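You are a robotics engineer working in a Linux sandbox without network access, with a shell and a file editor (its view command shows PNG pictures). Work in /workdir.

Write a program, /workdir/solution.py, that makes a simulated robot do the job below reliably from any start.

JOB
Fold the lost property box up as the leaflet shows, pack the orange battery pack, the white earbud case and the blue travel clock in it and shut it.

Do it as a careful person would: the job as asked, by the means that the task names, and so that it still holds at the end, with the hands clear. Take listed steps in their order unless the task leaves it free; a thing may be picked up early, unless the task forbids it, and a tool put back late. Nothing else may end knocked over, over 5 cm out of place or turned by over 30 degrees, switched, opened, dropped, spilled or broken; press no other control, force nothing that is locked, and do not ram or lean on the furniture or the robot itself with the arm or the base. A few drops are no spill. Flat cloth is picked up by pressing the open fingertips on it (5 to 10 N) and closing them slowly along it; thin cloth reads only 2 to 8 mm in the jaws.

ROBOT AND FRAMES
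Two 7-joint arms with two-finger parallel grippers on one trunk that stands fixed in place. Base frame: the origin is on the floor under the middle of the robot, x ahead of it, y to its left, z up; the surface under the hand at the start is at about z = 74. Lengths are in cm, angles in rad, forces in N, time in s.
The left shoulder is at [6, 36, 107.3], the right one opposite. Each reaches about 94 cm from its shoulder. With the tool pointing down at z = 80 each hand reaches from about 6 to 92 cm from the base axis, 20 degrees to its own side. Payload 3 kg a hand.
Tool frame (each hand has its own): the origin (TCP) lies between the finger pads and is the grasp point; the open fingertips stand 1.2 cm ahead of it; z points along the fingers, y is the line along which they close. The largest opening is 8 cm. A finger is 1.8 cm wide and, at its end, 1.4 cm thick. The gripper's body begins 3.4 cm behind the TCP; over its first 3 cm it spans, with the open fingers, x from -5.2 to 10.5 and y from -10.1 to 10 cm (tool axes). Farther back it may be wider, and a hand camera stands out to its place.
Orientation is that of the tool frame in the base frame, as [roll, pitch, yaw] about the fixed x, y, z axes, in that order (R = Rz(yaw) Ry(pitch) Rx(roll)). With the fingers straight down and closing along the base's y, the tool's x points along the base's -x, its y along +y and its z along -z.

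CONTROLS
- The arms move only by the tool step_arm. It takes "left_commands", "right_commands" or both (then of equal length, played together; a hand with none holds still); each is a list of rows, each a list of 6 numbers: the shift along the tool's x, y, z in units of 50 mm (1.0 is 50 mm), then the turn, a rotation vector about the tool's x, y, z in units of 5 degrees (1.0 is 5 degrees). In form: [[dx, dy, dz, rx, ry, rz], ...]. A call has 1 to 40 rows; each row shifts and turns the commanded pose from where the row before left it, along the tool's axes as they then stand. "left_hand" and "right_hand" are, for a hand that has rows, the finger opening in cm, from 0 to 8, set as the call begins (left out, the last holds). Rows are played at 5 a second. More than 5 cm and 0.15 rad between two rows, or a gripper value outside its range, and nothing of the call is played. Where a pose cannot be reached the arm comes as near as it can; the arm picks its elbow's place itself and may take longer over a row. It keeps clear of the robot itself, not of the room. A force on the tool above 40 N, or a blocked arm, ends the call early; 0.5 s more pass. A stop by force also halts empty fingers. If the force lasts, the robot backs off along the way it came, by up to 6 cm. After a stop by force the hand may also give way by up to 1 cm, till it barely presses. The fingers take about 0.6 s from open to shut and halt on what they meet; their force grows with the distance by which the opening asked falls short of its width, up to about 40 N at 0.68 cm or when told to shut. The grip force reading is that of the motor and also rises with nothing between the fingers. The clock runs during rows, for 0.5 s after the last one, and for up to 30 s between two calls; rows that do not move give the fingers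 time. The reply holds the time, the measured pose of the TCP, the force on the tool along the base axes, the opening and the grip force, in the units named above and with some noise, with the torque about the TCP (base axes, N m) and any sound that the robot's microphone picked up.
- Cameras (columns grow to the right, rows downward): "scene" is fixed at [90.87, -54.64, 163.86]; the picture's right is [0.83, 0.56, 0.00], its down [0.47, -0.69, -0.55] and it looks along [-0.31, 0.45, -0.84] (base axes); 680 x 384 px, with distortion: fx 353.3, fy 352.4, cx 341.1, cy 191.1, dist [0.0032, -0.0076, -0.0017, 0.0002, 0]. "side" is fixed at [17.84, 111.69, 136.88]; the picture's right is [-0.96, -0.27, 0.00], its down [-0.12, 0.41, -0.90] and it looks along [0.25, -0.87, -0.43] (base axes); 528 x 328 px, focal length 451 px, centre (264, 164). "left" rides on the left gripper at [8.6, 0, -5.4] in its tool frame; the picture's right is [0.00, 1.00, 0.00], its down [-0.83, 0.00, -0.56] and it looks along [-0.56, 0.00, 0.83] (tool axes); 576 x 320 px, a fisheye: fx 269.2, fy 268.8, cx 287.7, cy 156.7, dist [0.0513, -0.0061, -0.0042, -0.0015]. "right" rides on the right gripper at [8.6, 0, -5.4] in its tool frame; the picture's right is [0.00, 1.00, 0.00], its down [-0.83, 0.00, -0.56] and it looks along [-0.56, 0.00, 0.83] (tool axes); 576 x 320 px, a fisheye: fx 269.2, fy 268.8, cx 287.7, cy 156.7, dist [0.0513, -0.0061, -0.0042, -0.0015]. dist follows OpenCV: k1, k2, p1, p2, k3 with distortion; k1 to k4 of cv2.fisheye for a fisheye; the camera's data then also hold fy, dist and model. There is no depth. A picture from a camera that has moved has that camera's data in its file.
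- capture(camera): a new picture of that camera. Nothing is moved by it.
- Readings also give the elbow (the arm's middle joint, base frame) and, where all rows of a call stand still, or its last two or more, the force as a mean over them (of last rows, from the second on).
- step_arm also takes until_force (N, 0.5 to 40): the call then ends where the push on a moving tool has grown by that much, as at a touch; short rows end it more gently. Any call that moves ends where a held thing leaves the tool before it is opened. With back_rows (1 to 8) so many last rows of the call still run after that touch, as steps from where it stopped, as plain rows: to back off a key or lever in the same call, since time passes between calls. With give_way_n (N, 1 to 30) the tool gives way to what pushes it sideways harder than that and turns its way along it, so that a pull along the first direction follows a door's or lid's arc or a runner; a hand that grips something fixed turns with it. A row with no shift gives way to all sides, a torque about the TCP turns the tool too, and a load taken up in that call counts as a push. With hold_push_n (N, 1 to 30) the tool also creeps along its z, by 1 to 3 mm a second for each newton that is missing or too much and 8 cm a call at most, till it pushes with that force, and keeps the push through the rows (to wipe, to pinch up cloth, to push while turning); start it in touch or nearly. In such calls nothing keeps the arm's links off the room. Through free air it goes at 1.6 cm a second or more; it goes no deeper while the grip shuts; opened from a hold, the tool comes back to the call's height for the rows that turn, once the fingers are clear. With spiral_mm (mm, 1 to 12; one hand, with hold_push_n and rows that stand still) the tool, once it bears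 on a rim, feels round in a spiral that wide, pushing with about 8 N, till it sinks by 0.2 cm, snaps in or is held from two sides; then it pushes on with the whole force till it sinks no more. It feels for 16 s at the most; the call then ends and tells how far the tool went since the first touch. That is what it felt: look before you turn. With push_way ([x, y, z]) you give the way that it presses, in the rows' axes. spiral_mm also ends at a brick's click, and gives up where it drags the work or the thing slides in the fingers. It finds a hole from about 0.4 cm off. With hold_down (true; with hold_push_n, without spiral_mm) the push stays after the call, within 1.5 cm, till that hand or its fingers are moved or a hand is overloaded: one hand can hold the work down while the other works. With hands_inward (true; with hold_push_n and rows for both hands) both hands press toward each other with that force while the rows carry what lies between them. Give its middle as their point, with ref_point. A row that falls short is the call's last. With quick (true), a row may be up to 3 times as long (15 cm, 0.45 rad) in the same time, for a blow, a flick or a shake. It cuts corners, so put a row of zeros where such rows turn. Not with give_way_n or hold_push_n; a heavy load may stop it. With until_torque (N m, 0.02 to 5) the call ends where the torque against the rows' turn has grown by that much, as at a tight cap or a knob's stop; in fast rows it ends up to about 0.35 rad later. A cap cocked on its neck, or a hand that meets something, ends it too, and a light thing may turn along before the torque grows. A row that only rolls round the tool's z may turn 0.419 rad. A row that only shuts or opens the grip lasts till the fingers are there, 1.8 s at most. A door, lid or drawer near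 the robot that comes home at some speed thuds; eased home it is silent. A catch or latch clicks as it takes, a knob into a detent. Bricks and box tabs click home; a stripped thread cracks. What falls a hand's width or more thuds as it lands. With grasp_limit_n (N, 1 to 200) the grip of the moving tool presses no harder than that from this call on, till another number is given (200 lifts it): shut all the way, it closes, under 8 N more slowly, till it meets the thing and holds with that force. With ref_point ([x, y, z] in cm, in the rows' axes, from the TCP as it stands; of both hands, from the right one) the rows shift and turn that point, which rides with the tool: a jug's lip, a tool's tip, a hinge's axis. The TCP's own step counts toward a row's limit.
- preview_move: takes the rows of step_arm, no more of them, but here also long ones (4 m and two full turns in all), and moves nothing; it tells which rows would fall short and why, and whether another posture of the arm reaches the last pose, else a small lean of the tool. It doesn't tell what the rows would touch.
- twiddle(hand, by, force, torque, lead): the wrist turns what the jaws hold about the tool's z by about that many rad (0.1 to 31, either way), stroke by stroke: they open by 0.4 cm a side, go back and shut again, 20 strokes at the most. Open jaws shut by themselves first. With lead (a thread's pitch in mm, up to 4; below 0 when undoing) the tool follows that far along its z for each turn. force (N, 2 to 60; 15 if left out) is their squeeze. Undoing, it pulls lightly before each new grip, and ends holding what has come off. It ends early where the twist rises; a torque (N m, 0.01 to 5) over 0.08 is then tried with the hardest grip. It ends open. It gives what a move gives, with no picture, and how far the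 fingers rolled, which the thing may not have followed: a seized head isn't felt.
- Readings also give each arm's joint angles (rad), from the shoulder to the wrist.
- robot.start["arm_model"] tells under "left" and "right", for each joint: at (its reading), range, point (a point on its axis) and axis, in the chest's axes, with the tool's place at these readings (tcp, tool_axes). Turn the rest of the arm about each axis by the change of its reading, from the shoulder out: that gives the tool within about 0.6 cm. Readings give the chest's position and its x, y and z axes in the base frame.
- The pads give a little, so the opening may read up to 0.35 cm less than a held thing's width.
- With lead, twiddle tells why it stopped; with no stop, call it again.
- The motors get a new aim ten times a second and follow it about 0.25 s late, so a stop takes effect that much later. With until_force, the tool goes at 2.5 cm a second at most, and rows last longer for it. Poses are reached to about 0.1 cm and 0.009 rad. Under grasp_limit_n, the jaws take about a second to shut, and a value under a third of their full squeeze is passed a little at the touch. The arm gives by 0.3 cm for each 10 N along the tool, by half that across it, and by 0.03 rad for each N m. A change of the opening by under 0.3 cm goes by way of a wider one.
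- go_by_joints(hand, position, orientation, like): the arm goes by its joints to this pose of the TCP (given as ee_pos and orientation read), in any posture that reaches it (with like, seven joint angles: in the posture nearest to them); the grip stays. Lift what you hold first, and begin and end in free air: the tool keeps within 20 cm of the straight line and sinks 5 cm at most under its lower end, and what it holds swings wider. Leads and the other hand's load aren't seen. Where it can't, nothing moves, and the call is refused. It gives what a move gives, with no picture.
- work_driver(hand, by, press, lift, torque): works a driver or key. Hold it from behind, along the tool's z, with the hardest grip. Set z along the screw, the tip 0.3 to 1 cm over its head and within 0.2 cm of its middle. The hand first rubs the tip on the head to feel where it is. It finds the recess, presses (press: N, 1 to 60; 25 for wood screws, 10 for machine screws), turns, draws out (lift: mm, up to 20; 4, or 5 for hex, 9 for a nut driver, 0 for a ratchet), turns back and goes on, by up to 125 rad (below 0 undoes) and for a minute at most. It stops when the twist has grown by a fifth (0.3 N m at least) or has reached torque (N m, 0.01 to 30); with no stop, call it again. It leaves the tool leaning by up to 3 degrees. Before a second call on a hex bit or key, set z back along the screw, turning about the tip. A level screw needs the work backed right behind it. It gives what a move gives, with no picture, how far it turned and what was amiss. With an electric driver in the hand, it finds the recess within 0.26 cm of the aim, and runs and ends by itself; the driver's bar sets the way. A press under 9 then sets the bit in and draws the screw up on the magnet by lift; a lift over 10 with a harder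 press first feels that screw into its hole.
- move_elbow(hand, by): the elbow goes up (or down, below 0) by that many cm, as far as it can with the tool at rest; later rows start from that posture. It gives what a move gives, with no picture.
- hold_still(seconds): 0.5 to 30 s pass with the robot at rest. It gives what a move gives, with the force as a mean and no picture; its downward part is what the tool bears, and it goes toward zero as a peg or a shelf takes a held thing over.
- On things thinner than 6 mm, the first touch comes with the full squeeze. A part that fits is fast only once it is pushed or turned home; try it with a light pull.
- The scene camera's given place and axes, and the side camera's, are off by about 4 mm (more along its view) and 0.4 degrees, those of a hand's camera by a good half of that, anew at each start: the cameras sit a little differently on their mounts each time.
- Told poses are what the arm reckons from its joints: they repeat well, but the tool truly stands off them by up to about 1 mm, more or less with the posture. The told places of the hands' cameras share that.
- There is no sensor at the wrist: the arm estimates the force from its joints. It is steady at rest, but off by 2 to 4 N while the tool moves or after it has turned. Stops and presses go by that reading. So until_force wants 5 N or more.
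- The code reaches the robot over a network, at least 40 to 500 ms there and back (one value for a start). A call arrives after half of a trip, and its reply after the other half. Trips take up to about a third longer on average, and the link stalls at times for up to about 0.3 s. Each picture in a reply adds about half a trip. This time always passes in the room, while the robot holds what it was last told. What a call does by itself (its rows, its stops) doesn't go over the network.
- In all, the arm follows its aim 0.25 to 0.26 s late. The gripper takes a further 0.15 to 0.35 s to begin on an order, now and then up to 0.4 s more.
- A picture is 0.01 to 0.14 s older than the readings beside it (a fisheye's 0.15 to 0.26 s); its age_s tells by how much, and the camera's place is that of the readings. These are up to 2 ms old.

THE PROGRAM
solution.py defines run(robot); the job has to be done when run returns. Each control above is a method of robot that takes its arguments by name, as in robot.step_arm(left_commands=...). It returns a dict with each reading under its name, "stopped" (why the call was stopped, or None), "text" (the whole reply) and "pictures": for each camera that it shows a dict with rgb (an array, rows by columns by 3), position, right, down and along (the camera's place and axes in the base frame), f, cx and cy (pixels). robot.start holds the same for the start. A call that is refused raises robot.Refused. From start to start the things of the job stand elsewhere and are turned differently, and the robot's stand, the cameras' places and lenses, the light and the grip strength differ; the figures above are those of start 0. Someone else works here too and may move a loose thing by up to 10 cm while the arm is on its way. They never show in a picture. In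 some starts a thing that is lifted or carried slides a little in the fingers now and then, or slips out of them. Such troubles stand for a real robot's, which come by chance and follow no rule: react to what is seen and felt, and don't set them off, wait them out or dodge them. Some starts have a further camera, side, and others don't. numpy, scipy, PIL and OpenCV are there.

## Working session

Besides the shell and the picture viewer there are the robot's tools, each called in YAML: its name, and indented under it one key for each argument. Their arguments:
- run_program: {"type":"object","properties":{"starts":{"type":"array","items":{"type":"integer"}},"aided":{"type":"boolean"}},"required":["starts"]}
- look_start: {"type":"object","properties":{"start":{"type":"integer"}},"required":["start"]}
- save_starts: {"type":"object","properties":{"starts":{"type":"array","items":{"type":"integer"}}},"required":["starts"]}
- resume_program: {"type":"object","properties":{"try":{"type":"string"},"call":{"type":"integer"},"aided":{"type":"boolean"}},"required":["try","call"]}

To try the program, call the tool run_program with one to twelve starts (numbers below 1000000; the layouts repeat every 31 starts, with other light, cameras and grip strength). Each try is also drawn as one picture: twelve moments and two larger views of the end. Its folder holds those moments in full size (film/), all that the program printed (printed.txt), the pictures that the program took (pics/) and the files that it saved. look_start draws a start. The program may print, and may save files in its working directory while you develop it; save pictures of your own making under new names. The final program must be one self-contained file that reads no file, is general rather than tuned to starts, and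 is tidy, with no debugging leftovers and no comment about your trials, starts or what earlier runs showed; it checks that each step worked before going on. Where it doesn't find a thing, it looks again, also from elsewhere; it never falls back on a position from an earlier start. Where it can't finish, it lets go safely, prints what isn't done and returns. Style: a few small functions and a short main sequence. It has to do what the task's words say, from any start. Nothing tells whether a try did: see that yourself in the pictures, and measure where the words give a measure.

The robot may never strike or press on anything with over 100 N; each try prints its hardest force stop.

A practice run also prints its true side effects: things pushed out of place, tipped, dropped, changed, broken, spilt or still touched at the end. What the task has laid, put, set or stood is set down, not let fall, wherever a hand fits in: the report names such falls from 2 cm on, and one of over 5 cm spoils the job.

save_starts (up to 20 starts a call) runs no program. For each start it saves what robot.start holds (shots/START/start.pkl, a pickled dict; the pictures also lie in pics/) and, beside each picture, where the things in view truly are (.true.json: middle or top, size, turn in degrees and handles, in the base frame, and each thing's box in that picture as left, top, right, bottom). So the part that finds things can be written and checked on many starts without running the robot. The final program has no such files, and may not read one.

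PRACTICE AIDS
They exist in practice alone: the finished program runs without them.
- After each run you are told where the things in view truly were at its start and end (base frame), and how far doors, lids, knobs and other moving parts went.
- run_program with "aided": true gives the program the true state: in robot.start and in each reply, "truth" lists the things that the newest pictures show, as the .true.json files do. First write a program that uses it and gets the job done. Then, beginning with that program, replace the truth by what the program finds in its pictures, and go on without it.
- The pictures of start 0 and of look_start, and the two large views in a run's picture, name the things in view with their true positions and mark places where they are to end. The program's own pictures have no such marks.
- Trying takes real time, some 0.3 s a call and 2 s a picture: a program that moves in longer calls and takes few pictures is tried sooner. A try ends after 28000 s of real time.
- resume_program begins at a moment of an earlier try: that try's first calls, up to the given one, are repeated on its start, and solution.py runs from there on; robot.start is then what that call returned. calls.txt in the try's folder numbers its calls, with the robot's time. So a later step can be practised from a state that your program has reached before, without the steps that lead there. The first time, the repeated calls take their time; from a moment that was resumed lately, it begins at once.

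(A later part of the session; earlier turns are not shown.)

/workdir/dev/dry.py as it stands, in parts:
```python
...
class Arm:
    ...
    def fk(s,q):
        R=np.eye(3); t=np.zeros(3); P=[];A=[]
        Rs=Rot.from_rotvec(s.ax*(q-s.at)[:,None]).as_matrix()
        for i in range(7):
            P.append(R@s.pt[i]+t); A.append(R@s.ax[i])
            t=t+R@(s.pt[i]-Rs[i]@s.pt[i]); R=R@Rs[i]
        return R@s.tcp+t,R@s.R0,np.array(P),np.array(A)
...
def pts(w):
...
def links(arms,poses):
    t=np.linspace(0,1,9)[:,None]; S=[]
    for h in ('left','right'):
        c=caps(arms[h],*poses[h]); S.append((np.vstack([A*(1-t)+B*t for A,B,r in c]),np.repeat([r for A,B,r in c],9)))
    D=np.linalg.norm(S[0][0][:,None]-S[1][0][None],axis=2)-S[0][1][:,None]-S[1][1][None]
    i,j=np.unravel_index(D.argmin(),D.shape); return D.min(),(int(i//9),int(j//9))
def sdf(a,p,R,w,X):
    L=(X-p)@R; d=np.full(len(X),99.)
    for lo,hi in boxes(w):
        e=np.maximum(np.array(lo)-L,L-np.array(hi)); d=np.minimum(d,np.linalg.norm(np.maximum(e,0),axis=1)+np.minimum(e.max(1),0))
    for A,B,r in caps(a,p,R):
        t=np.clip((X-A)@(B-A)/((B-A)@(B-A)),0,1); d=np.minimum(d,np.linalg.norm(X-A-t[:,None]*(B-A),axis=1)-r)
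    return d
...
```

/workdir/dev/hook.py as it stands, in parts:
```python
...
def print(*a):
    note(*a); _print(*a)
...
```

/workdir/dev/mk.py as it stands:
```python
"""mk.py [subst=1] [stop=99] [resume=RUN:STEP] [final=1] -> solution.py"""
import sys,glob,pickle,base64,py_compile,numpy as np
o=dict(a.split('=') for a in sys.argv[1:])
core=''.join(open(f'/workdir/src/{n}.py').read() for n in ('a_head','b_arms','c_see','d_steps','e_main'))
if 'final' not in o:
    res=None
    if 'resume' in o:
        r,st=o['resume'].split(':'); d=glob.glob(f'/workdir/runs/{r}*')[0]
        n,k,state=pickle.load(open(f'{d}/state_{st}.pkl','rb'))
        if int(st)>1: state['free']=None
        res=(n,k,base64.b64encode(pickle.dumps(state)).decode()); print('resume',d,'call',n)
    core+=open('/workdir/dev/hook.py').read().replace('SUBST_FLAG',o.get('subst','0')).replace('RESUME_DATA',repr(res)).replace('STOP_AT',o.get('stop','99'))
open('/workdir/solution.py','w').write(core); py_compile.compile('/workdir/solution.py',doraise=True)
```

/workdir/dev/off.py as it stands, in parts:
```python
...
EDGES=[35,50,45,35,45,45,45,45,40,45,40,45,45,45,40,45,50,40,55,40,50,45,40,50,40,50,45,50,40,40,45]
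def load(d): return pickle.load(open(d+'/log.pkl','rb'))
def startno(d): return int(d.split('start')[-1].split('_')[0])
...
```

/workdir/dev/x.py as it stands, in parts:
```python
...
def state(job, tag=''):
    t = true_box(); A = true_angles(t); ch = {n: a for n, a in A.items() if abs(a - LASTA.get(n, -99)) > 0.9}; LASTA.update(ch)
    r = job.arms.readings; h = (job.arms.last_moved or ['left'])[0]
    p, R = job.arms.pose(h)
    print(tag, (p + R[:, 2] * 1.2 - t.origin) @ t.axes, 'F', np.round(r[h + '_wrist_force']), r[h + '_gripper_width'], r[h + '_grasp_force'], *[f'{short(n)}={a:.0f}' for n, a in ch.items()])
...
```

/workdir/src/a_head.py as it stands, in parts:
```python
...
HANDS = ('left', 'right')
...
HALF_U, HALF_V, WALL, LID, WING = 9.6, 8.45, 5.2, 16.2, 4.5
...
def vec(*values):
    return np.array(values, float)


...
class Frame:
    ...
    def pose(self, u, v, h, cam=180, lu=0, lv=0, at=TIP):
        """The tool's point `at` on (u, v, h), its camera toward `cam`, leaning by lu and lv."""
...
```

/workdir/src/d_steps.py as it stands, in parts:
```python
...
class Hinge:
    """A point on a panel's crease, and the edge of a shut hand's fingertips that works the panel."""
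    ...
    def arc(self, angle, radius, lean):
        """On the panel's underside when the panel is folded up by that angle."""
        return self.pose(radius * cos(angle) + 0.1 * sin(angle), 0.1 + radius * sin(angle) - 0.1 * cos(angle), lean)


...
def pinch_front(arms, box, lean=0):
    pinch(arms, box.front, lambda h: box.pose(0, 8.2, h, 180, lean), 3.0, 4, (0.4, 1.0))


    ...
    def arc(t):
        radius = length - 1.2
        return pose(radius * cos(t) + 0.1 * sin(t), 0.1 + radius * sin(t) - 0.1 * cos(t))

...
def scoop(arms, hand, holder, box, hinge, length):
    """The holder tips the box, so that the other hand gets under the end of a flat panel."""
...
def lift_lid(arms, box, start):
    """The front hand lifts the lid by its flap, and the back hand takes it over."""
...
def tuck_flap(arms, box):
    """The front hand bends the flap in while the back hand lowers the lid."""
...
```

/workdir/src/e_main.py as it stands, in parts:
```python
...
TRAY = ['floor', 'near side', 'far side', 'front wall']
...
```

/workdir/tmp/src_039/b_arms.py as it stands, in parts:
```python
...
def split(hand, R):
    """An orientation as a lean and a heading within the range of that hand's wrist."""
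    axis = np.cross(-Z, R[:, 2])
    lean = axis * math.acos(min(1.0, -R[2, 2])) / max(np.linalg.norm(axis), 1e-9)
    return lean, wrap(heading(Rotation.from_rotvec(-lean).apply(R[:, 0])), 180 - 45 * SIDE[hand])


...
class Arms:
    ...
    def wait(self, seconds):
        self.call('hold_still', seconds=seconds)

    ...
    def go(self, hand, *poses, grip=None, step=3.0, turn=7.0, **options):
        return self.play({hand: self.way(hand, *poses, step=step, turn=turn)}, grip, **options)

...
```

```bash
cd /workdir && cut -c1-200 runs/054_start130/detail.txt | head -32; python3 - <<'E'
import sys; sys.argv=['x']
exec(open('/workdir/dev/off.py').read())
L,S=load('runs/054_start130')
for n,tag,name,args,r in L:
    if 95<=n<=166 and name not in('capture','hold_still') and (name=='go_by_joints' and args['hand']=='left' or 'left_commands' in args):
        print(n,tag.split('/')[-1][:12],name[:4],vec(*r['left_ee_pos']).round(0),vec(*r['left_joint angles']),(r['stopped'] or '')[:30])
E
```

```text
edge 44.75 box [65.52 -2.9 ] 87 {'orang': array([ 66.62, -49.29]), 'white': array([ 72.1 , -38.27]), 'blue ': array([62.4 , 25.27])}
[17] white at [ 71.67 -37.42],126 err=[-0.13  0.08],1
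[31] blue  at [62.37 25.31],62 err=[-0.03 -0.19],-0
[46] bring_blank box=[65.6 -3. ],88 err=[-0.08  0.12],-0.4
[57] bring_blank box=[57.3 -3.4],86 err=[-0.12  0.09],0.1
[67] bring_blank box=[55.7 -3.2],87 err=[-0.12  0.14],0.5
[77] bring_blank box=[55.  -3.6],90 err=[-0.14  0.13],-0.1
[101] bring_blank box=[55.  -3.6],90 err=[0.16 0.13],-0.4
[117] fold_sides box=[55.2 -3.3],89 err=[0.15 0.04],-0.6 FS=11
    far side: 10 (11)
fold the near side up: the left hand fell short by 1.2 cm
  !![124] fold_sides/back_off: stopped in row 1 (right hand): the force on the tool passed its limit at 40 N (the readings are from after the stop); the commanded pose is now the me
while backing off: stopped in row 1 (right hand): the force on the tool passed its limit at 40 N (the readings are from after the stop); the commanded pose is now the measured one
[135] fold_sides box=[58.3 -4. ],81 err=[0.16 0.12],-0.1 NS=4 NBE=3 FBE=4
    near side: -1 (4)
fold the near side up: the left hand fell short by 1.0 cm
[152] fold_sides box=[57.6 -3.9],81 err=[0.14 0.07],-0.4
    near side: -2 (4)
fold the near side up: the left hand fell short by 0.9 cm
  !![162] fold_sides/back_off: left hand out of reach, approached as far as the arm can: row 1 (row 1: joint 5, 6 at its end (1 is at the shoulder); short by 2.9 cm and 0.017 rad)
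while backing off: the left hand fell short by 8.2 cm
  !![166] fold_sides/look: left hand out of reach, approached as far as the arm can: row 1 (row 1: joint 5, 6 at its end (1 is at the shoulder); short by 1.8 cm and 0.0 rad)
looking for the box: the left hand fell short by 7.3 cm
  !![168] fold_sides/look/back_off: left hand out of reach, approached as far as the arm can: row 3 (row 3: joint 5, 6 at its end (1 is at the shoulder); short by 1.1 cm and 0.017 rad)
while backing off: the left hand fell short by 3.2 cm
  !![169] fold_sides/look/back_off: left hand out of reach, approached as far as the arm can: row 1 (row 1: joint 5, 6 at its end (1 is at the shoulder); short by 1.9 cm and 0.0 rad)
while backing off: the left hand fell short by 4.6 cm
  !![173] fold_sides/look: left hand out of reach, approached as far as the arm can: row 1 (row 1: joint 5, 6 at its end (1 is at the shoulder); short by 1.3 cm and 0.017 rad)
looking for the box: the left hand fell short by 3.6 cm
  !![175] fold_sides/look/back_off: left hand out of reach, approached as far as the arm can: row 3 (row 3: joint 5, 6 at its end (1 is at the shoulder); short by 1.1 cm and 0.017 rad)
while backing off: the left hand fell short by 3.1 cm
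  !![176] fold_sides/look/back_off: left hand out of reach, approached as far as the arm can: row 2 (row 2: joint 5, 6 at its end (1 is at the shoulder); short by 0.7 cm and 0.017 rad)
96 look step [53.  9. 97.] [ 0.51  0.21  0.07  2.06 -0.26  1.05 -0.76] 
97 look step [56.  9. 98.] [ 0.49  0.29 -0.03  1.89  0.13  1.19  0.41] 
102 start_far_si step [45. 11. 88.] [ 0.44  0.1   0.13  2.52 -0.03  0.52 -0.99] 
103 reach_under step [40. -0. 72.] [ 0.84  0.61 -0.06  2.24 -1.66  0.27 -0.73] 
107 start_far_si step [44. -0. 89.] [ 0.68  0.2   0.06  2.41 -1.01  0.35 -1.48] 
109 start_far_si step [36. -0. 77.] [ 0.88  0.45 -0.04  2.39 -1.55  0.3  -0.8 ] 
112 look step [36. -0. 89.] [ 0.81  0.07  0.07  2.57 -1.01  0.4  -1.35] 
113 look step [56.  9. 97.] [ 0.65  0.31 -0.2   1.88  0.19  1.21  0.35] 
118 fold_side step [41. 10. 87.] [ 0.52  0.05  0.12  2.62 -0.01  0.46 -2.53] 
122 reach_under step [40.  5. 72.] [ 0.85  0.59 -0.16  2.28 -2.09  0.18 -0.36] 
123 crease step [44.  5. 79.] [ 0.41  0.41  0.17  2.45 -0.76  0.16 -1.87] 
124 back_off step [44.  5. 79.] [ 0.42  0.41  0.16  2.45 -0.78  0.15 -1.85] stopped in row 1 (right hand):
125 back_off step [43.  6. 84.] [ 0.28  0.26  0.33  2.53 -0.59  0.24 -2.  ] 
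126 back_off step [43.  6. 89.] [ 0.18  0.1   0.49  2.56 -0.31  0.35 -2.23] 
130 look step [43.  6. 89.] [ 0.18  0.09  0.49  2.56 -0.31  0.35 -2.23] 
131 look step [57.  9. 97.] [0.29 0.32 0.19 1.87 0.06 1.19 0.41] 
136 fold_side step [46. 11. 87.] [ 0.02  0.15  0.52  2.51 -0.15  0.52 -2.64] 
140 reach_under step [44.  6. 72.] [ 0.52  0.62  0.06  2.23 -2.2   0.19 -0.54] 
141 back_off step [43.  6. 72.] [ 0.52  0.61  0.07  2.23 -2.2   0.2  -0.53] 
142 back_off step [42.  6. 77.] [ 0.56  0.47  0.02  2.33 -2.11  0.16 -0.62] 
143 back_off step [42.  6. 89.] [ 0.62  0.08 -0.06  2.6  -1.24  0.12 -1.5 ] 
147 look step [42.  6. 89.] [ 0.62  0.08 -0.06  2.6  -1.24  0.12 -1.51] 
148 look step [61.  8. 98.] [ 0.59  0.47 -0.16  1.63  0.14  1.31  0.22] 
153 fold_side step [45. 11. 87.] [ 0.32  0.12  0.23  2.53 -0.06  0.49 -2.71] 
157 reach_under step [43.  6. 72.] [ 0.75  0.63 -0.14  2.19 -2.33  0.1  -0.31] 
158 crease step [48.  5. 79.] [ 1.06  0.79 -0.61  1.82 -2.38 -0.57 -0.17] 
159 crease step [52.  4. 77.] [ 0.83  0.87 -0.36  1.59 -2.67 -0.57  0.08] 
160 back_off step [52.  4. 77.] [ 0.84  0.87 -0.37  1.59 -2.67 -0.57  0.08] 
161 back_off step [51.  5. 81.] [ 0.78  0.75 -0.26  1.66 -2.85 -0.57  0.22] 
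162 back_off step [51.  5. 81.] [ 0.78  0.75 -0.26  1.66 -2.85 -0.57  0.22] 
166 look step [51.  5. 82.] [ 0.79  0.72 -0.27  1.68 -2.85 -0.57  0.22] 
```

```bash
cd /workdir && python3 dev/lg.py 054 117 124 | cut -c1-220;  python3 dev/lg.py 054 139 141 | cut -c1-220; python3 dev/lg.py 054 157 159 | cut -c1-220; python3 - <<'E'
import sys; sys.argv=['x']
exec(open('/workdir/dev/off.py').read())
# near-side and near-wing creases in all recent runs: miss and wrist joints
for d in sorted(glob.glob('runs/04[58]*')+glob.glob('runs/05[124]*')):
    L,S=load(d); out=''; k=0
    for i,(n,tag,name,args,r) in enumerate(L):
        if tag.endswith('fold_side/crease/reach_under') and k==0:
            h=[h for h in HANDS if h+'_commands' in args][0]; k=1
            out=' '.join(str(vec(*L[j][4][h+'_joint angles'])[[2,4,5]]) for j in (i-4,i,i+1,i+2))+f" t={L[i+1][4]['time']-r['time']:.1f},{r['time']-L[i-1][4]['time']:.1f} y={r[h+'_ee_pos'][1]:.1f}"
    print(d[5:],EDGES[startno(d)%31],out)
E
```

```text
118 fold_side l[-14.62  13.23  12.05] F[-1  3 -4] w=7.97 r[  6.92 -15.1   11.94] F[-1  1  0] w=8.0 FW=0 WT=-0 IW=-0 BW=-0 lid=0 flap=0 NS=1 NW=0 NBE=0 NFE=0 FS=11 FW=1 FBE=1 FFE=0 B=[55.2 -3.3],89 
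119 hold_down r[ 6.08 -7.48  9.04] F[-2  0  0] w=0.0  
120 hold_down r[ 6.02 -7.61  0.99] F[-1  0  1] w=0.0  
121 hold_down r[ 5.98 -7.56  0.43] F[-10  -2  22] w=0.0  
122 reach_under l[-14.77   7.51  -2.7 ] F[-1  3 -4] w=0.0  
123 crease l[-15.34   6.33   3.7 ] F[-31  19  -3] w=0.0 BW=18 NS=10 NBE=16 FS=9 FBE=17 B=[58.2 -3.7],80 
124 back_off l[-15.48   6.83   3.64] F[-2  2 -5] w=2.49 BW=1 lid=-2 NS=4 NBE=3 FS=12 FBE=4 B=[58.5 -4. ],81 stopped in row 1 (right hand): the force
139 hold_down r[ 6.06 -7.38  0.44] F[-8 -3 22] w=0.0 FW=0 WT=-0 IW=-0 BW=1 lid=-2 flap=0 NS=4 NW=0 NBE=3 NFE=-0 FS=12 FW=1 FBE=4 FFE=-0 B=[58.4 -4. ],81 
140 reach_under l[-15.84   7.2   -2.69] F[-24   5  -1] w=0.0  
141 back_off l[-16.03   7.1   -2.71] F[-6 -1 -4] w=2.46  
157 reach_under l[-15.09   7.46  -2.69] F[-11   5  -3] w=0.0 FW=0 WT=-0 IW=-0 BW=2 lid=-2 flap=0 NS=4 NW=0 NBE=2 NFE=-0 FS=12 FW=1 FBE=4 FFE=-0 B=[57.7 -3.9],81 
158 crease l[-11.05   6.83   3.95] F[-6  3 -4] w=0.0 NS=84 NBE=1 B=[58.2 -3.8],79 
159 crease l[-7.23  6.78  1.78] F[-9  4 15] w=0.0 lid=-1 NS=151 NBE=-26 NFE=-26 B=[58.2 -3.7],79 
045_start72 40 [0.2  0.04 0.43] [ 0.2  -2.14  0.37] [ 0.26 -1.04  0.16] [ 0.18 -1.03  0.13] t=3.3,4.8 y=6.3
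045_start73 45 [ 0.3  -0.03  0.46] [-0.01 -2.1   0.24] [ 0.21 -0.79  0.18] [ 0.18 -0.81  0.17] t=2.7,4.6 y=5.2
045_start75 45 [ 0.32 -0.03  0.47] [-0.02 -2.07  0.23] [ 0.19 -0.8   0.17] [ 0.19 -0.79  0.19] t=2.6,4.5 y=4.8
045_start76 40 [0.11 0.02 0.43] [ 0.1  -2.04  0.35] [ 0.17 -0.97  0.14] [ 0.13 -0.99  0.13] t=3.2,4.8 y=5.1
045_start77 45 [ 0.35 -0.04  0.47] [ 0.   -2.03  0.26] [ 0.22 -0.84  0.19] [ 0.21 -0.84  0.2 ] t=2.8,5.0 y=4.2
045_start95 45 [ 0.27 -0.01  0.46] [-0.07 -2.09  0.22] [ 0.19 -0.77  0.17] [ 0.18 -0.77  0.18] t=2.7,4.7 y=4.9
048_start78 50 [ 0.42 -0.14  0.52] [-0.13 -1.95  0.14] [ 0.26 -0.73  0.24] [ 0.25 -0.72  0.27] t=2.7,4.5 y=3.3
048_start79 40 [0.21 0.04 0.42] [ 0.22 -2.11  0.39] [ 0.25 -1.03  0.16] [ 0.21 -1.06  0.15] t=2.8,4.8 y=5.9
048_start81 40 [0.19 0.04 0.43] [ 0.21 -2.13  0.39] [ 0.24 -1.    0.15] [ 0.19 -1.05  0.15] t=3.2,4.8 y=6.1
048_start82 50 [ 0.43 -0.14  0.5 ] [-0.1  -1.98  0.15] [ 0.27 -0.72  0.25] [ 0.24 -0.73  0.26] t=2.7,4.5 y=3.9
048_start83 45 [ 0.29 -0.04  0.47] [-0.01 -2.06  0.25] [ 0.19 -0.81  0.17] [ 0.18 -0.81  0.18] t=3.0,5.1 y=4.7
048_start84 40 [0.07 0.01 0.44] [ 0.09 -2.15  0.33] [ 0.13 -0.95  0.12] [ 0.12 -0.94  0.12] t=2.8,5.2 y=6.0
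051_start85 50 [ 0.32 -0.12  0.52] [-0.21 -2.01  0.09] [ 0.25 -0.7   0.24] [ 0.24 -0.7   0.26] t=2.6,4.6 y=3.9
051_start86 40 [0.18 0.02 0.42] [ 0.23 -2.14  0.39] [ 0.27 -1.06  0.16] [ 0.2  -1.06  0.15] t=3.0,4.9 y=6.2
051_start89 50 [ 0.49 -0.18  0.52] [-0.06 -1.97  0.17] [ 0.3  -0.75  0.26] [ 0.29 -0.76  0.28] t=2.7,4.6 y=3.5
051_start90 40 [0.26 0.03 0.43] [ 0.21 -2.12  0.37] [ 0.25 -1.    0.15] [ 0.22 -1.02  0.15] t=2.7,4.7 y=5.7
051_start91 40 [0.11 0.01 0.42] [ 0.15 -2.1   0.37] [ 0.17 -1.01  0.13] [ 0.14 -1.02  0.12] t=2.7,4.9 y=5.9
051_start92 45 [ 0.38 -0.03  0.47] [ 0.06 -2.08  0.27] [ 0.26 -0.85  0.19] [ 0.21 -0.82  0.2 ] t=3.1,5.0 y=5.2
052_start105 45 [ 0.56 -0.09  0.46] [ 0.19 -2.04  0.33] [ 0.35 -0.93  0.23] [ 0.32 -0.94  0.25] t=2.7,4.4 y=-4.8
052_start111 55 [ 0.46 -0.24  0.58] [-0.17 -1.66  0.1 ] [ 0.37 -0.73  0.37] [ 0.33 -0.71  0.38] t=2.7,4.6 y=1.6
052_start118 50 [ 0.46 -0.17  0.53] [-0.09 -1.98  0.16] [ 0.29 -0.74  0.27] [ 0.28 -0.74  0.28] t=2.6,4.6 y=3.6
052_start96 35 [0.07 0.02 0.41] [ 0.53 -2.13  0.56] [ 0.5  -1.35  0.22] [ 0.44 -1.39  0.23] t=2.6,4.8 y=6.7
054_start130 45 [ 0.12 -0.01  0.46] [-0.16 -2.09  0.18] [ 0.17 -0.76  0.16] [ 0.16 -0.78  0.15] t=3.1,4.8 y=4.5
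```

```bash
cd /workdir && cat dev/dry.py | head -120
```

```text
"""Fake robot: replays rows through IK and reports reach, joint margins and arm-arm clearance."""
import numpy as np, pickle, math
from scipy.spatial.transform import Rotation as Rot
S0=pickle.load(open('/workdir/shots/0/start.pkl','rb'))
NULL=0.0; LINK=2.5
CH=np.array([0,0,107.29])
class Arm:
    def __init__(s,h):
        m=S0['arm_model'][h]; s.at=np.array(m['at']); s.lim=np.array(m['range']); s.pt=np.array(m['point'])+CH
        s.ax=np.array(m['axis']); s.ax/=np.linalg.norm(s.ax,axis=1)[:,None]
        s.tcp=np.array(m['tcp'])+CH; s.R0=Rot.from_matrix(np.array(m['tool_axes']).T).as_matrix(); s.q=s.at.copy()
        s.pref=np.array([0,0.2,0,2.0,0,0.9,0])
    def fk(s,q):
        R=np.eye(3); t=np.zeros(3); P=[];A=[]
        Rs=Rot.from_rotvec(s.ax*(q-s.at)[:,None]).as_matrix()
        for i in range(7):
            P.append(R@s.pt[i]+t); A.append(R@s.ax[i])
            t=t+R@(s.pt[i]-Rs[i]@s.pt[i]); R=R@Rs[i]
        return R@s.tcp+t,R@s.R0,np.array(P),np.array(A)
    def ik(s,p,R,iters=25):
        q=s.q.copy()
        for it in range(iters):
            x,Q,P,A=s.fk(q)
            e=np.r_[(p-x)/30,Rot.from_matrix(R@Q.T).as_rotvec()]
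            if it>2 and np.linalg.norm(e)<5e-4: break
            J=np.vstack([np.cross(A,x-P).T/30,A.T])
            Ji=J.T@np.linalg.inv(J@J.T+1e-3*np.eye(6))
            lo=np.maximum(0,0.4-(q-s.lim[:,0])); hi=np.maximum(0,0.4-(s.lim[:,1]-q))
            g=(NULL*np.array([0,0,-q[2],0,-q[4],0,0])+0.5*(lo-hi)) if it<3 else np.zeros(7)
            q=np.clip(q+np.clip(Ji@e+(np.eye(7)-Ji@J)@g,-.3,.3),s.lim[:,0],s.lim[:,1])
        s.q=q; x,Q,P,A=s.fk(q); s.P=P; s.A=A
        return np.linalg.norm(p-x), np.linalg.norm(Rot.from_matrix(R@Q.T).as_rotvec())
def boxes(w):
    return [((-3.2,-10.2,-12.6),(3.2,10.2,-4.6)),((-2.4,-10.2,-4.6),(2.4,10.2,-3.4)),((-5.6,-2.2,-9.5),(-2,2.2,-4.2)),((6.6,-1.5,-7.4),(10.6,1.5,-3.4)),((3,-.7,-11),(8,.7,-6.5)),
            ((-1,w/2,-3.4),(1,w/2+2,1.2)),((-1,-w/2-2,-3.4),(1,-w/2,1.2))]
_c={}
def pts(w):
    w=round(w,1)
    if w not in _c:
        out=[]
        for lo,hi in boxes(w):
            g=[np.linspace(a,b,max(2,int((b-a)/1.3)+1)) for a,b in zip(lo,hi)]
            G=np.stack(np.meshgrid(*g),-1).reshape(-1,3); out.append(G[(np.isclose(G,lo)|np.isclose(G,hi)).any(1)])
        _c[w]=np.vstack(out)
    return _c[w]
def caps(a,p,R):
    z=R[:,2]; P,A=a.P,a.A; side=-A[5]*np.sign(a.ax[5][1]*a.pt[0][1]); f=A[4]*np.sign(A[4]@(P[4]-P[3])); w=P[4]
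    return [(p-z*13,p-z*25,4.8),(p-z*21,w,4.8),(w-side*1,w+side*8.3,4.8),(w+side*8.5,w-f*17+side*5,3.6),(w-f*17,w-f*27,5.8),(w-f*27,P[3],6),(P[3]-A[3]*5,P[3]+A[3]*5,6),(P[3],P[2],6),(P[2],P[0],6.5)]
def links(arms,poses):
    t=np.linspace(0,1,9)[:,None]; S=[]
    for h in ('left','right'):
        c=caps(arms[h],*poses[h]); S.append((np.vstack([A*(1-t)+B*t for A,B,r in c]),np.repeat([r for A,B,r in c],9)))
    D=np.linalg.norm(S[0][0][:,None]-S[1][0][None],axis=2)-S[0][1][:,None]-S[1][1][None]
    i,j=np.unravel_index(D.argmin(),D.shape); return D.min(),(int(i//9),int(j//9))
def sdf(a,p,R,w,X):
    L=(X-p)@R; d=np.full(len(X),99.)
    for lo,hi in boxes(w):
        e=np.maximum(np.array(lo)-L,L-np.array(hi)); d=np.minimum(d,np.linalg.norm(np.maximum(e,0),axis=1)+np.minimum(e.max(1),0))
    for A,B,r in caps(a,p,R):
        t=np.clip((X-A)@(B-A)/((B-A)@(B-A)),0,1); d=np.minimum(d,np.linalg.norm(X-A-t[:,None]*(B-A),axis=1)-r)
    return d
class Refused(Exception): pass
class Fake:
    Refused=Refused
    def __init__(s,edge=45,start=None,near=2.0,verbose=True):
        st=start or S0
        s.arm={h:Arm(h) for h in ('left','right')}; s.edge=edge; s.n=0; s.near=near; s.tag=''; s.report={}; s.worst={}
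        s.p={h:(np.array(st[h+'_ee_pos']),Rot.from_euler('xyz',st[h+'_orientation']).as_matrix()) for h in s.arm}
        s.w={h:8.0 for h in s.arm}
        for h in s.arm: s.arm[h].ik(*s.p[h])
        s.start=s.reply()
    def reply(s,stopped=None):
        r={'stopped':stopped,'text':'','pictures':{},'truth':[]}
        for h,(p,R) in s.p.items():
            r.update({h+'_ee_pos':list(p),h+'_orientation':list(Rot.from_matrix(R).as_euler('xyz')),h+'_wrist_force':[0,0,0],h+'_wrist_torque':[0,0,0],h+'_gripper_width':s.w[h],h+'_grasp_force':0,h+'_joint angles':list(s.arm[h].q)})
        return r
    def clearance(s):
        d=99
        for h,o in (('left','right'),('right','left')):
            p,R=s.p[h]
            d=min(d,sdf(s.arm[o],*s.p[o],s.w[o],pts(s.w[h])@R.T+p).min())
        return d
    def hold_still(s,**k): s.n+=1; return s.reply()
    def go_by_joints(s,hand,position,orientation,like):
        s.arm[hand].q=np.array(like); s.arm[hand].ik(*s.p[hand]); return s.reply()
    def capture(s,camera): s.n+=1; return {'pictures':{camera:None},'stopped':None,'text':''}
    def step_arm(s,**k):
        import traceback
        s.n+=1; rows={h:k[h+'_commands'] for h in s.arm if h+'_commands' in k}
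        for h in rows:
            if h+'_hand' in k: s.w[h]=k[h+'_hand']
        n=len(next(iter(rows.values()))); assert n<=40
        worst={'links':99,'clear':99,'reach':0,'lim':9,'low':99}; info={}; stopped=None
        for i in range(n):
            for h in rows:
                r=np.array(rows[h][i]); p,R=s.p[h]
                if np.linalg.norm(r[:3])>1.0001 or np.linalg.norm(r[3:])*math.radians(5)>0.15: raise Refused(f'row {i} too long {r.round(2)}')
                p,R=p+R@r[:3]*5,R@Rot.from_rotvec(r[3:]*math.radians(5)).as_matrix()
                X=pts(s.w[h])@R.T+p; on=X[:,0]>s.edge
                low=X[on,2].min()-74 if on.any() else 99
                if 'hold_push_n' in k and low<2: p=p-np.array([0,0,low-0.2])
                if 'until_force' in k and low<0: p=p-np.array([0,0,low]); stopped='touch'; low=0
                s.p[h]=(p,R); e,a=s.arm[h].ik(p,R); q=s.arm[h].q
                m=np.minimum(q-s.arm[h].lim[:,0],s.arm[h].lim[:,1]-q); m[3]=min(m[3],q[3]-0.5)
                if e+10*a>worst['reach']: worst['reach']=e+10*a; info['reach']=(h,i)
                if m.min()<worst['lim']: worst['lim']=m.min(); info['lim']=(h,i,f'q{m.argmin()+1}={q[m.argmin()]:.2f}')
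                if low<worst['low']: worst['low']=low; info['low']=(h,i)
            c,pair=links(s.arm,s.p)
            if c<worst['links']: worst['links']=c; info['links']=(i,pair)
            c=s.clearance()
            if c<worst['clear']: worst['clear']=c; info['clear']=i
            if stopped: break
        fr=[f for f in traceback.extract_stack()[:-1] if f.name not in ('call','play','go','both','grip','_grip','press','<lambda>','_ach','<module>','act','let_go','ease_up','pinch','reach_under','take_both')]
        for k,bad in (('links',worst['links']<LINK),('clear',worst['clear']<s.near),('reach',worst['reach']>0.15),('lim',worst['lim']<0.08),('low',worst['low']<-0.6)):
            key=(s.tag,k); v=worst[k]*(-1 if k=='reach' else 1)
            if bad and (key not in s.report or v<s.report[key][0]): s.report[key]=(v,f'{k}={worst[k]:.2f} {info[k]}/{n} @'+'/'.join(f'{f.name}:{f.lineno}' for f in fr[-2:]))
        s.worst={k:min(s.worst.get(k,99),worst[k]*(-1 if k=='reach' else 1)) for k in worst}
        return s.reply(stopped)
```

```bash
cd /workdir && cat > tmp/t20.py <<'E'
import sys; sys.path.insert(0,'/workdir/dev')
import dry
exec(open('/workdir/dev/off.py').read())
A={h:dry.Arm(h) for h in HANDS}
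def clear(r):
    poses={}
    for h in HANDS:
        x,R,P,ax=A[h].fk(np.array(r[h+'_joint angles'])); A[h].P,A[h].A=P,ax; poses[h]=(x,R)
    c,pair=dry.links(A,poses)
    d=min(dry.sdf(A[o],*poses[o],r[o+'_gripper_width'],dry.pts(r[h+'_gripper_width'])@poses[h][1].T+poses[h][0]).min() for h,o in (HANDS,HANDS[::-1]))
    return c,pair,d
if __name__=='__main__':
  for d in sorted(sum((glob.glob('runs/'+p+'*') for p in sys.argv[1:]),[])):
    L,S=load(d); w={}
    for n,tag,name,args,r in L:
        if 'left_joint angles' not in r or name!='step_arm': continue
        c,pair,dd=clear(r); t='/'.join(tag.split('/')[-3:-1] if tag.endswith('reach_under') else tag.split('/')[-2:])
        m=min(c,dd)
        if m<w.get(t,(4,))[0]: w[t]=(m,n,pair if c<dd else 'hand',r['left_joint angles'][2],r['right_joint angles'][2])
    print(d[5:],EDGES[startno(d)%31],'; '.join(f'{t[-16:]} {v[0]:.1f} {v[2]} q3={v[3]:.2f},{v[4]:.2f}' for t,v in w.items() if v[0]<3))
E
python3 tmp/t20.py 045 051 052 054 | cut -c1-330
```

```text
045_start72 40 fold_side/crease 2.1 hand q3=0.28,0.39; ld_ears/fold_ear 1.1 (2, 2) q3=0.70,0.28; ld_ears/back_off -0.3 hand q3=0.70,0.38; /roll_inner_wall 2.4 hand q3=-0.25,0.55; act/let_go 3.0 hand q3=-0.34,0.55; close/lift_lid 2.0 hand q3=1.16,-0.20; close/tuck_flap 2.6 hand q3=1.07,-0.23
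045_start73 45 fold_side/crease 2.2 hand q3=0.55,0.30; ld_ears/fold_ear 2.8 hand q3=0.62,0.29; /roll_inner_wall 2.2 hand q3=-0.05,0.67; close/lift_lid 1.8 hand q3=1.20,-0.06; close/tuck_flap 2.6 hand q3=1.00,-0.12
045_start75 45 fold_side/crease 2.1 hand q3=0.54,0.48; ld_ears/fold_ear 2.6 hand q3=0.61,0.16; /roll_inner_wall 2.2 hand q3=-0.13,0.43; act/let_go 2.7 hand q3=-0.25,0.44; close/lift_lid 2.1 hand q3=1.17,0.34; close/tuck_flap 2.6 hand q3=0.99,0.14
045_start76 40 fold_side/crease 2.1 hand q3=0.29,0.39; ld_ears/fold_ear 0.6 (2, 2) q3=0.24,0.93; /roll_inner_wall 2.3 hand q3=-0.17,0.77; act/let_go 2.9 hand q3=-0.37,0.77; close/lift_lid 2.0 hand q3=1.43,-0.41; close/tuck_flap 2.5 hand q3=1.04,-0.39
045_start77 45 fold_side/crease 2.1 hand q3=0.55,0.27; ld_ears/fold_ear 2.7 hand q3=0.60,0.28; /roll_inner_wall 2.4 hand q3=-0.07,0.67; close/lift_lid 1.9 hand q3=1.19,-0.22; close/tuck_flap 2.3 hand q3=0.99,-0.23
045_start95 45 fold_side/crease 2.2 hand q3=0.53,0.27; ld_ears/fold_ear 2.7 hand q3=0.62,0.28; /roll_inner_wall 2.2 hand q3=-0.07,0.67; act/let_go 3.0 hand q3=-0.25,0.67; close/lift_lid 2.0 hand q3=1.21,-0.00; close/tuck_flap 2.7 hand q3=1.00,-0.08
051_start85 50 fold_side/crease 2.2 hand q3=0.46,0.11; /roll_inner_wall 2.7 hand q3=-0.14,0.57; close/lift_lid 1.9 hand q3=1.02,0.48; close/tuck_flap 2.4 hand q3=0.92,0.26
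051_start86 40 fold_side/crease 2.3 hand q3=0.29,0.19; ld_ears/fold_ear 2.7 (2, 2) q3=0.59,0.18; /roll_inner_wall 2.8 hand q3=-0.18,0.62; close/lift_lid 1.9 hand q3=1.34,-0.23; close/tuck_flap 2.6 hand q3=1.05,-0.22
051_start89 50 fold_side/crease 2.1 hand q3=0.48,0.34; /roll_inner_wall 2.7 hand q3=-0.17,0.76; close/lift_lid 1.8 hand q3=1.01,0.40; close/tuck_flap 2.6 hand q3=0.92,0.20
051_start90 40 fold_side/crease 2.0 hand q3=0.32,0.58; ld_ears/fold_ear 1.8 (2, 2) q3=0.85,0.22; /roll_inner_wall 2.9 hand q3=-0.17,0.64; close/lift_lid 1.9 hand q3=0.12,-0.23; close/tuck_flap 2.6 hand q3=0.10,-0.23
051_start91 40 fold_side/crease 2.0 hand q3=0.29,0.37; /roll_inner_wall 2.6 hand q3=-0.23,0.53; close/lift_lid 1.9 hand q3=0.50,-0.35; close/tuck_flap 2.5 hand q3=0.50,-0.32
051_start92 45 fold_side/crease 2.2 hand q3=0.56,0.21; /roll_inner_wall 2.5 hand q3=-0.06,0.65; close/lift_lid 1.7 hand q3=1.20,-0.10; close/tuck_flap 2.3 hand q3=1.00,-0.17
052_start105 45 fold_side/crease 2.2 hand q3=0.27,0.59; /roll_inner_wall 2.6 hand q3=0.71,-0.04; close/lift_lid 1.7 hand q3=0.12,1.15; close/tuck_flap 2.6 hand q3=0.00,0.99
052_start111 55 fold_side/crease 2.3 hand q3=0.44,0.28; /roll_inner_wall 2.7 hand q3=-0.18,0.70; fold_wing/crease 2.3 hand q3=-0.05,0.72; old_wing/ease_up 3.0 hand q3=-0.04,0.72; close/lift_lid 2.0 hand q3=1.00,0.21; close/tuck_flap 2.4 hand q3=0.90,0.08
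052_start118 50 fold_side/crease 2.3 hand q3=0.48,0.24; /roll_inner_wall 2.7 hand q3=-0.12,0.69; close/lift_lid 1.6 hand q3=-0.05,0.36; close/tuck_flap 2.6 hand q3=0.05,0.18
052_start96 35 fold_side/crease 2.1 hand q3=0.27,0.18; ld_ears/fold_ear 0.7 (2, 2) q3=0.37,0.12; /roll_inner_wall 2.9 (2, 2) q3=-0.08,0.52; close/lift_lid 1.9 hand q3=1.50,-0.37; close/tuck_flap 2.6 hand q3=1.04,-0.32
054_start130 45 
```

```bash
cd /workdir && cat > tmp/e30.py <<'E'
def body(job):
    arms=job.arms; job.edge=45
    job.trusted=TRAY
    state(job,'start')
    lift_lid(arms, job.box, 2)
    tuck_flap(arms, job.box)
    for k in range(3):
        arms.wait(2); state(job,'rest')
E
python3 dev/x.py tmp/e30.py; python3 dev/lg.py 052_start118 444 464 | cut -c1-200
```

```text
444 aside r[-15.96 -61.04  24.05] F[1 1 0] w=7.96 FW=90 WT=84 IW=95 BW=0 lid=1 flap=68 NS=90 NW=92 NBE=92 NFE=90 FS=90 FW=95 FBE=91 FFE=90 B=[63.9 17. ],90 
445 lift_lid l[ -3.32 -30.03  12.67] F[0 0 0] w=8.0  
446 lift_lid l[ -3.11 -29.9    2.55] F[-1 -1  0] w=8.0  
447 lift_lid l[ -3.12 -29.89   2.55] F[ 0  0 -1] w=0.16 flap=90 B=[63.9 17. ],90 
448 lift_lid l[ -2.96 -12.85  21.62] F[-1 -3  2] w=0.16 BW=61 lid=15 flap=72 B=[63.9 17.4],89 
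449 lift_lid r[  1.63 -14.34  14.46] F[ 0 -2 -3] w=0.0 BW=62 lid=13 B=[64.  17.5],90 
450 lift_lid l[ -3.26 -13.    21.53] F[-1 -3  1] w=2.97 flap=70 B=[64.  17.6],90 
451 lift_lid l[-3.23 -7.02 25.28] F[-1 -3  1] w=2.97 BW=64 lid=11 B=[64.  17.6],90 
452 swing_lid l[-0.25  9.36  3.81] F[3 3 3] w=6.97 BW=66 lid=10 B=[63.9 17.1],90 
453 swing_lid r[ 1.82 -0.54 13.71] F[ 0 -1 -2] w=0.0 BW=90 lid=44 B=[63.9 17.1],90 
454 swing_lid l[-0.09 15.26  3.78] F[3 0 4] w=6.97  
455 tuck_flap l[-1.36 16.56  9.5 ] F[4 0 4] w=0.0  
456 tuck_flap r[1.76 2.1  9.77] F[-2 -1 -1] w=0.0 lid=69 B=[63.9 17.1],90 
457 tuck_flap l[-1.59  6.83  7.85] F[3 3 4] w=0.0 lid=73 flap=118 B=[63.9 17.1],90 
458 tuck_flap l[-1.51  7.73  6.35] F[2 3 2] w=0.0 r[1.9  2.87 8.07] F[-2 -2  4] w=0.0 lid=80 flap=114 B=[64. 17.],91 
459 tuck_flap l[-1.21 19.66 12.58] F[3 1 3] w=0.0 BW=87 lid=84 flap=93 B=[64. 17.],91 
460 tuck_flap r[1.65 3.07 6.67] F[-1  0 -2] w=0.0 lid=90 flap=90 B=[64. 17.],91 
461 ease_up r[1.71 3.06 9.14] F[ 0  0 -4] w=0.0  
462 ease_up r[ 1.74  3.   11.06] F[ 0  0 -3] w=0.0  
463 look l[-1.26 19.69 14.05] F[4 0 4] w=0.0 r[ 1.7   3.02 13.95] F[-1  0 -3] w=0.0  
464 look l[ 0.72 16.95 22.43] F[-1  1  0] w=7.96 r[  0.05 -17.02  22.42] F[ 0 -1 -1] w=7.96 NBE=90 FBE=90 B=[64. 17.],91 
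```

resume_program:
  try: "053_start130"
  call: 479
  aided: true

```text
start 130: the program ran to its end; ended at 1131 s after 23 calls; force stops 0; side effects: none; picture: runs/055_start130/film.png
truly, at the start (base frame, cm): lost property box middle [65.6, -3.0, 74.1], turned 178.0 degrees; orange battery pack middle [66.9, -49.6, 75.0], turned -17.0 degrees; lost property box inside top [65.6, -3.1, 74.2], turned 178.0 degrees; white earbud case middle [71.8, -37.5, 75.3], turned 125.0 degrees; blue travel clock middle [62.4, 25.5, 74.9], turned -118.0 degrees; lost property box right front ear middle [53.9, 8.7, 74.1], turned to -0.0 degrees (shut 90.0, open 0.0); lost property box right side middle [53.4, -2.5, 74.1], turned to -0.0 degrees (shut 90.0, open 0.0); lost property box wall top middle [66.1, 10.9, 74.1], turned to -0.0 degrees (shut 90.0, open 0.0); lost property box inner wall middle [66.3, 13.7, 74.1], turned to -0.0 degrees (shut 90.0, open 0.0); lost property box front wall middle [66.0, 8.1, 74.1], turned to -0.0 degrees (shut 90.0, open 0.0); lost property box lid flap middle [64.3, -35.0, 74.1], turned to -0.0 degrees (shut 90.0, open 0.0); lost property box right lid wing middle [53.4, -24.6, 74.1], turned to 0.0 degrees (shut 90.0, open 0.0); lost property box lid middle [64.7, -24.7, 74.1], turned to 0.0 degrees (shut 90.0, open 0.0); lost property box right back ear middle [53.0, -13.5, 74.1], turned to 0.0 degrees (shut 90.0, open 0.0); lost property box left front ear middle [78.2, 7.7, 74.1], turned to -0.0 degrees (shut 90.0, open 0.0); lost property box left lid wing middle [76.0, -25.6, 74.1], turned to 0.0 degrees (shut 90.0, open 0.0)
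truly, at the end (base frame, cm): lost property box middle [58.4, 17.1, 74.1], turned 180.0 degrees; orange battery pack middle [58.7, 13.5, 75.2], turned 11.0 degrees; lost property box inside top [58.4, 16.9, 74.2], turned 180.0 degrees; white earbud case middle [62.3, 18.6, 75.3], turned 180.0 degrees; blue travel clock middle [53.8, 18.6, 75.1], turned -89.0 degrees; lost property box lid flap middle [58.4, 22.8, 81.1], turned to 66.3 degrees (shut 90.0, open 0.0); lost property box lid middle [58.4, 13.6, 80.7], turned to 106.9 degrees (shut 90.0, open 0.0); lost property box wall top middle [58.4, 25.3, 79.3], turned to 85.8 degrees (shut 90.0, open 0.0); lost property box left lid wing middle [67.2, 14.5, 78.8], turned to 103.2 degrees (shut 90.0, open 0.0); lost property box inner wall middle [58.4, 25.0, 76.8], turned to 93.4 degrees (shut 90.0, open 0.0); lost property box front wall middle [58.4, 25.5, 76.7], turned to 89.5 degrees (shut 90.0, open 0.0); lost property box left front ear middle [65.2, 25.3, 76.7], turned to 89.6 degrees (shut 90.0, open 0.0); lost property box left side middle [68.1, 17.0, 76.7], turned to 88.9 degrees (shut 90.0, open 0.0); lost property box left back ear middle [67.7, 11.6, 76.7], turned to 172.0 degrees (shut 90.0, open 0.0); lost property box right lid wing middle [49.6, 14.5, 78.8], turned to 103.1 degrees (shut 90.0, open 0.0); lost property box right front ear middle [51.7, 25.3, 76.7], turned to 89.6 degrees (shut 90.0, open 0.0)
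truly, parts that move: lost property box right front ear turns from 90 (shut) to 0 (open) degrees: -0 at the start, -42.9 to 141.4 on the way, 89.6 at the end; lost property box right side turns from 90 (shut) to 0 (open) degrees: -0 at the start, -0 to 153.8 on the way, 89.1 at the end; lost property box wall top turns from 90 (shut) to 0 (open) degrees: -0 at the start, -0.1 to 100.3 on the way, 85.8 at the end; lost property box inner wall turns from 90 (shut) to 0 (open) degrees: -0 at the start, -0.1 to 104.7 on the way, 93.4 at the end; lost property box front wall turns from 90 (shut) to 0 (open) degrees: -0 at the start, -0 to 90.6 on the way, 89.5 at the end; lost property box lid flap turns from 90 (shut) to 0 (open) degrees: -0 at the start, -18.5 to 120.3 on the way, 66.3 at the end; lost property box right lid wing turns from 90 (shut) to 0 (open) degrees: 0 at the start, 0 to 158.2 on the way, 103.1 at the end; lost property box lid turns from 90 (shut) to 0 (open) degrees: 0 at the start, -1 to 133 on the way, 106.9 at the end
start [ 0.54 11.98 22.43] F [ 0.  0. -0.] 8.0 0.0 FW=90 WT=86 IW=93 lid=1 flap=69 NW=93 NFE=90 FS=91 FW=94 FBE=91 FFE=90
rest [ 2.31  2.95 11.04] F [-2. -1. -0.] 0.0 27.8 BW=36 lid=107 flap=66 NS=89 NW=103 NBE=91 FS=89 FW=103 FBE=172
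rest [ 2.31  2.95 11.04] F [-2. -1. -0.] 0.0 27.5
rest [ 2.31  2.95 11.04] F [-2. -1. -1.] 0.0 27.9
```

```bash
cd /workdir && python3 dev/lg.py 055 1 22 | cut -c1-220
```

```text
1 aside r[-10.84 -60.96  24.07] F[1 0 0] w=8.0 FW=90 WT=86 IW=93 BW=0 flap=69 NS=89 NBE=91 NFE=90 FS=91 FBE=91 FFE=90 B=[58.8 17. ],90 
2 lift_lid l[ -3.09 -29.89  12.63] F[1 0 0] w=8.0 lid=1 NW=93 FW=94 B=[58.8 17. ],90 
3 lift_lid l[ -2.93 -29.85   2.54] F[ 1 -1  1] w=8.0  
4 lift_lid l[ -2.93 -29.85   2.56] F[ 1 -1  0] w=0.17 flap=89 B=[58.8 17. ],90 
5 lift_lid l[ -2.84 -11.45  21.5 ] F[1 0 0] w=0.17 BW=46 lid=39 flap=62 B=[58.5 16.1],90 
6 lift_lid r[  2.11 -14.68  14.37] F[-1 -4 -1] w=0.0 BW=47 lid=31 flap=68 B=[58.5 17.8],91 
7 lift_lid l[ -2.82 -13.26  21.49] F[ 1 -1  0] w=2.96 BW=36 lid=48 flap=65 B=[58.5 17.9],90 
8 lift_lid l[-2.73 -7.21 25.27] F[ 1 -1  1] w=2.96  
9 swing_lid l[0.4  9.32 3.71] F[ 1  2 -3] w=6.96 lid=55 B=[58.5 17. ],90 
10 swing_lid r[ 2.39 -0.41 13.8 ] F[ 0 -2  1] w=0.0 lid=79 NW=104 FW=109 FBE=159 B=[58.4 17. ],90 
11 swing_lid l[ 0.4  15.44  3.75] F[-2  2 -3] w=6.96 lid=80 B=[58.4 17. ],90 
12 tuck_flap l[-0.94 16.81  9.48] F[-1  2 -4] w=0.0 lid=82 FW=108 FBE=160 B=[58.4 17. ],90 
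13 tuck_flap r[2.25 2.23 9.81] F[-1 -3  1] w=0.0 lid=101 NW=102 FW=105 FBE=172 B=[58.4 17. ],90 
14 tuck_flap l[-1.05  6.84  7.83] F[-1  3 -3] w=0.0 flap=66 B=[58.4 17. ],90 
15 tuck_flap l[-1.04  7.66  6.51] F[-2  2 -4] w=0.0 r[2.36 2.92 7.9 ] F[-1 -2  3] w=0.0 lid=108 NW=111 FW=115 B=[58.4 17.1],90 
16 tuck_flap l[-0.98 19.72 12.48] F[-1  4 -3] w=0.0 NW=112 FS=89 B=[58.4 17.1],90 
17 tuck_flap r[2.32 2.98 7.18] F[-2 -2  6] w=0.0 lid=111 NW=122 FW=123 B=[58.4 17.1],90 
18 ease_up r[2.32 2.95 9.31] F[ 0 -2 -1] w=0.0 lid=107 NW=103 FW=103 B=[58.4 17.1],90 
19 ease_up r[ 2.33  2.95 10.96] F[ 0 -1 -1] w=0.0  
20 body l[-0.96 19.7  12.49] F[-2  3 -4] w=0.0 r[ 2.31  2.95 11.04] F[-2 -1  0] w=0.0  
21 body l[-0.96 19.7  12.49] F[-2  3 -3] w=0.0 r[ 2.31  2.95 11.04] F[-2 -1  0] w=0.0  
22 body l[-0.96 19.7  12.49] F[-2  3 -3] w=0.0 r[ 2.31  2.95 11.04] F[-2 -1 -1] w=0.0  
```

```bash
cd /workdir && grep -n capture runs/053_start130/calls.txt | awk '{printf "%s ",$1}' | sed 's/[0-9]*://g'; echo; ls runs/053_start130/pics/*.png | xargs -n1 basename | sed 's/.png//' | tr '\n' ' '; ls runs/053_start130/film
```

```text
4 6 10 12 17 31 45 49 54 67 69 78 80 88 90 98 100 104 106 110 112 116 118 122 124 138 140 155 157 172 174 189 191 206 208 223 225 241 243 283 285 296 298 317 319 337 339 354 356 373 375 390 392 403 405 410 423 425 430 443 445 450 463 465 477 479 502 504 510 512 526 528 534 536 553 555 564 566 575 577 586 588 
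000_left 000_right 000_scene 000_side 004_left 007_right 011_left 014_right 021_right 039_left 058_left 063_left 069_left 086_left 088_right 100_left 102_right 112_left 114_right 123_left 126_right 130_left 132_right 137_left 139_right 143_left 145_right 150_left 152_right 169_left 171_right 189_left 191_right 208_left 210_right 227_left 229_right 246_left 248_right 265_left 267_right 284_left 287_right 330_left 332_right 344_left 346_right 366_left 368_right 388_left 390_right 406_left 408_right 426_left 428_right 444_left 446_right 457_left 459_right 464_right 478_left 480_right 485_right 499_left 501_right 506_left 520_left 522_right 534_left 536_right 560_left 562_right 568_left 570_right 585_left 587_right 593_left 595_right 613_left 615_right 624_left 626_right 636_left 638_right 647_left 649_right 00_0s.png
01_40s.png
02_87s.png
03_126s.png
04_204s.png
05_294s.png
06_465s.png
07_639s.png
08_791s.png
09_925s.png
10_1150s.png
11_1333s.png
```

```bash
cd /workdir && python3 - <<'E'
import cv2,glob,numpy as np
ims=[]
for n in ('344_left','346_right','366_left','368_right','388_left','390_right'):
    i=cv2.imread(f'/workdir/runs/053_start130/pics/{n}.png'); i=np.clip(i*(235/np.percentile(i,99)),0,255).astype(np.uint8); cv2.putText(i,n,(5,15),0,0.5,(0,255,255)); ims.append(i[:260])
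cv2.imwrite('/workdir/tmp/a.png',np.vstack([np.hstack(ims[i:i+2]) for i in range(0,6,2)]))
E
cat > tmp/e31.py <<'E'
def body(job):
    arms=job.arms; job.edge=45; box=job.box
    state(job,'start')
    hinge, length = Hinge(box, 6, -HALF_V, 270, 270), 25.95
    pinch_front(arms, box)
    scoop(arms, box.back, box.front, box, hinge, length); state(job,'scooped')
    sweep = [hinge.arc(t, length - 1.3 - t / 75, 28 + t * 14 / 90) for t in range(10, 91, 10)]
    for p in sweep:
        arms.go(box.back, p, step=2); state(job,'sweep')
    for h in (20,16,12,9,7,4.8):
        arms.go(box.back, hinge.pose(0.3, h, 42), step=1.5); state(job,'down')
    arms.wait(3)
    for p in sweep[:0:-2]:
        arms.go(box.back, p, step=2); state(job,'back')
E
python3 dev/x.py tmp/e31.py
```

```text
(no output)
```

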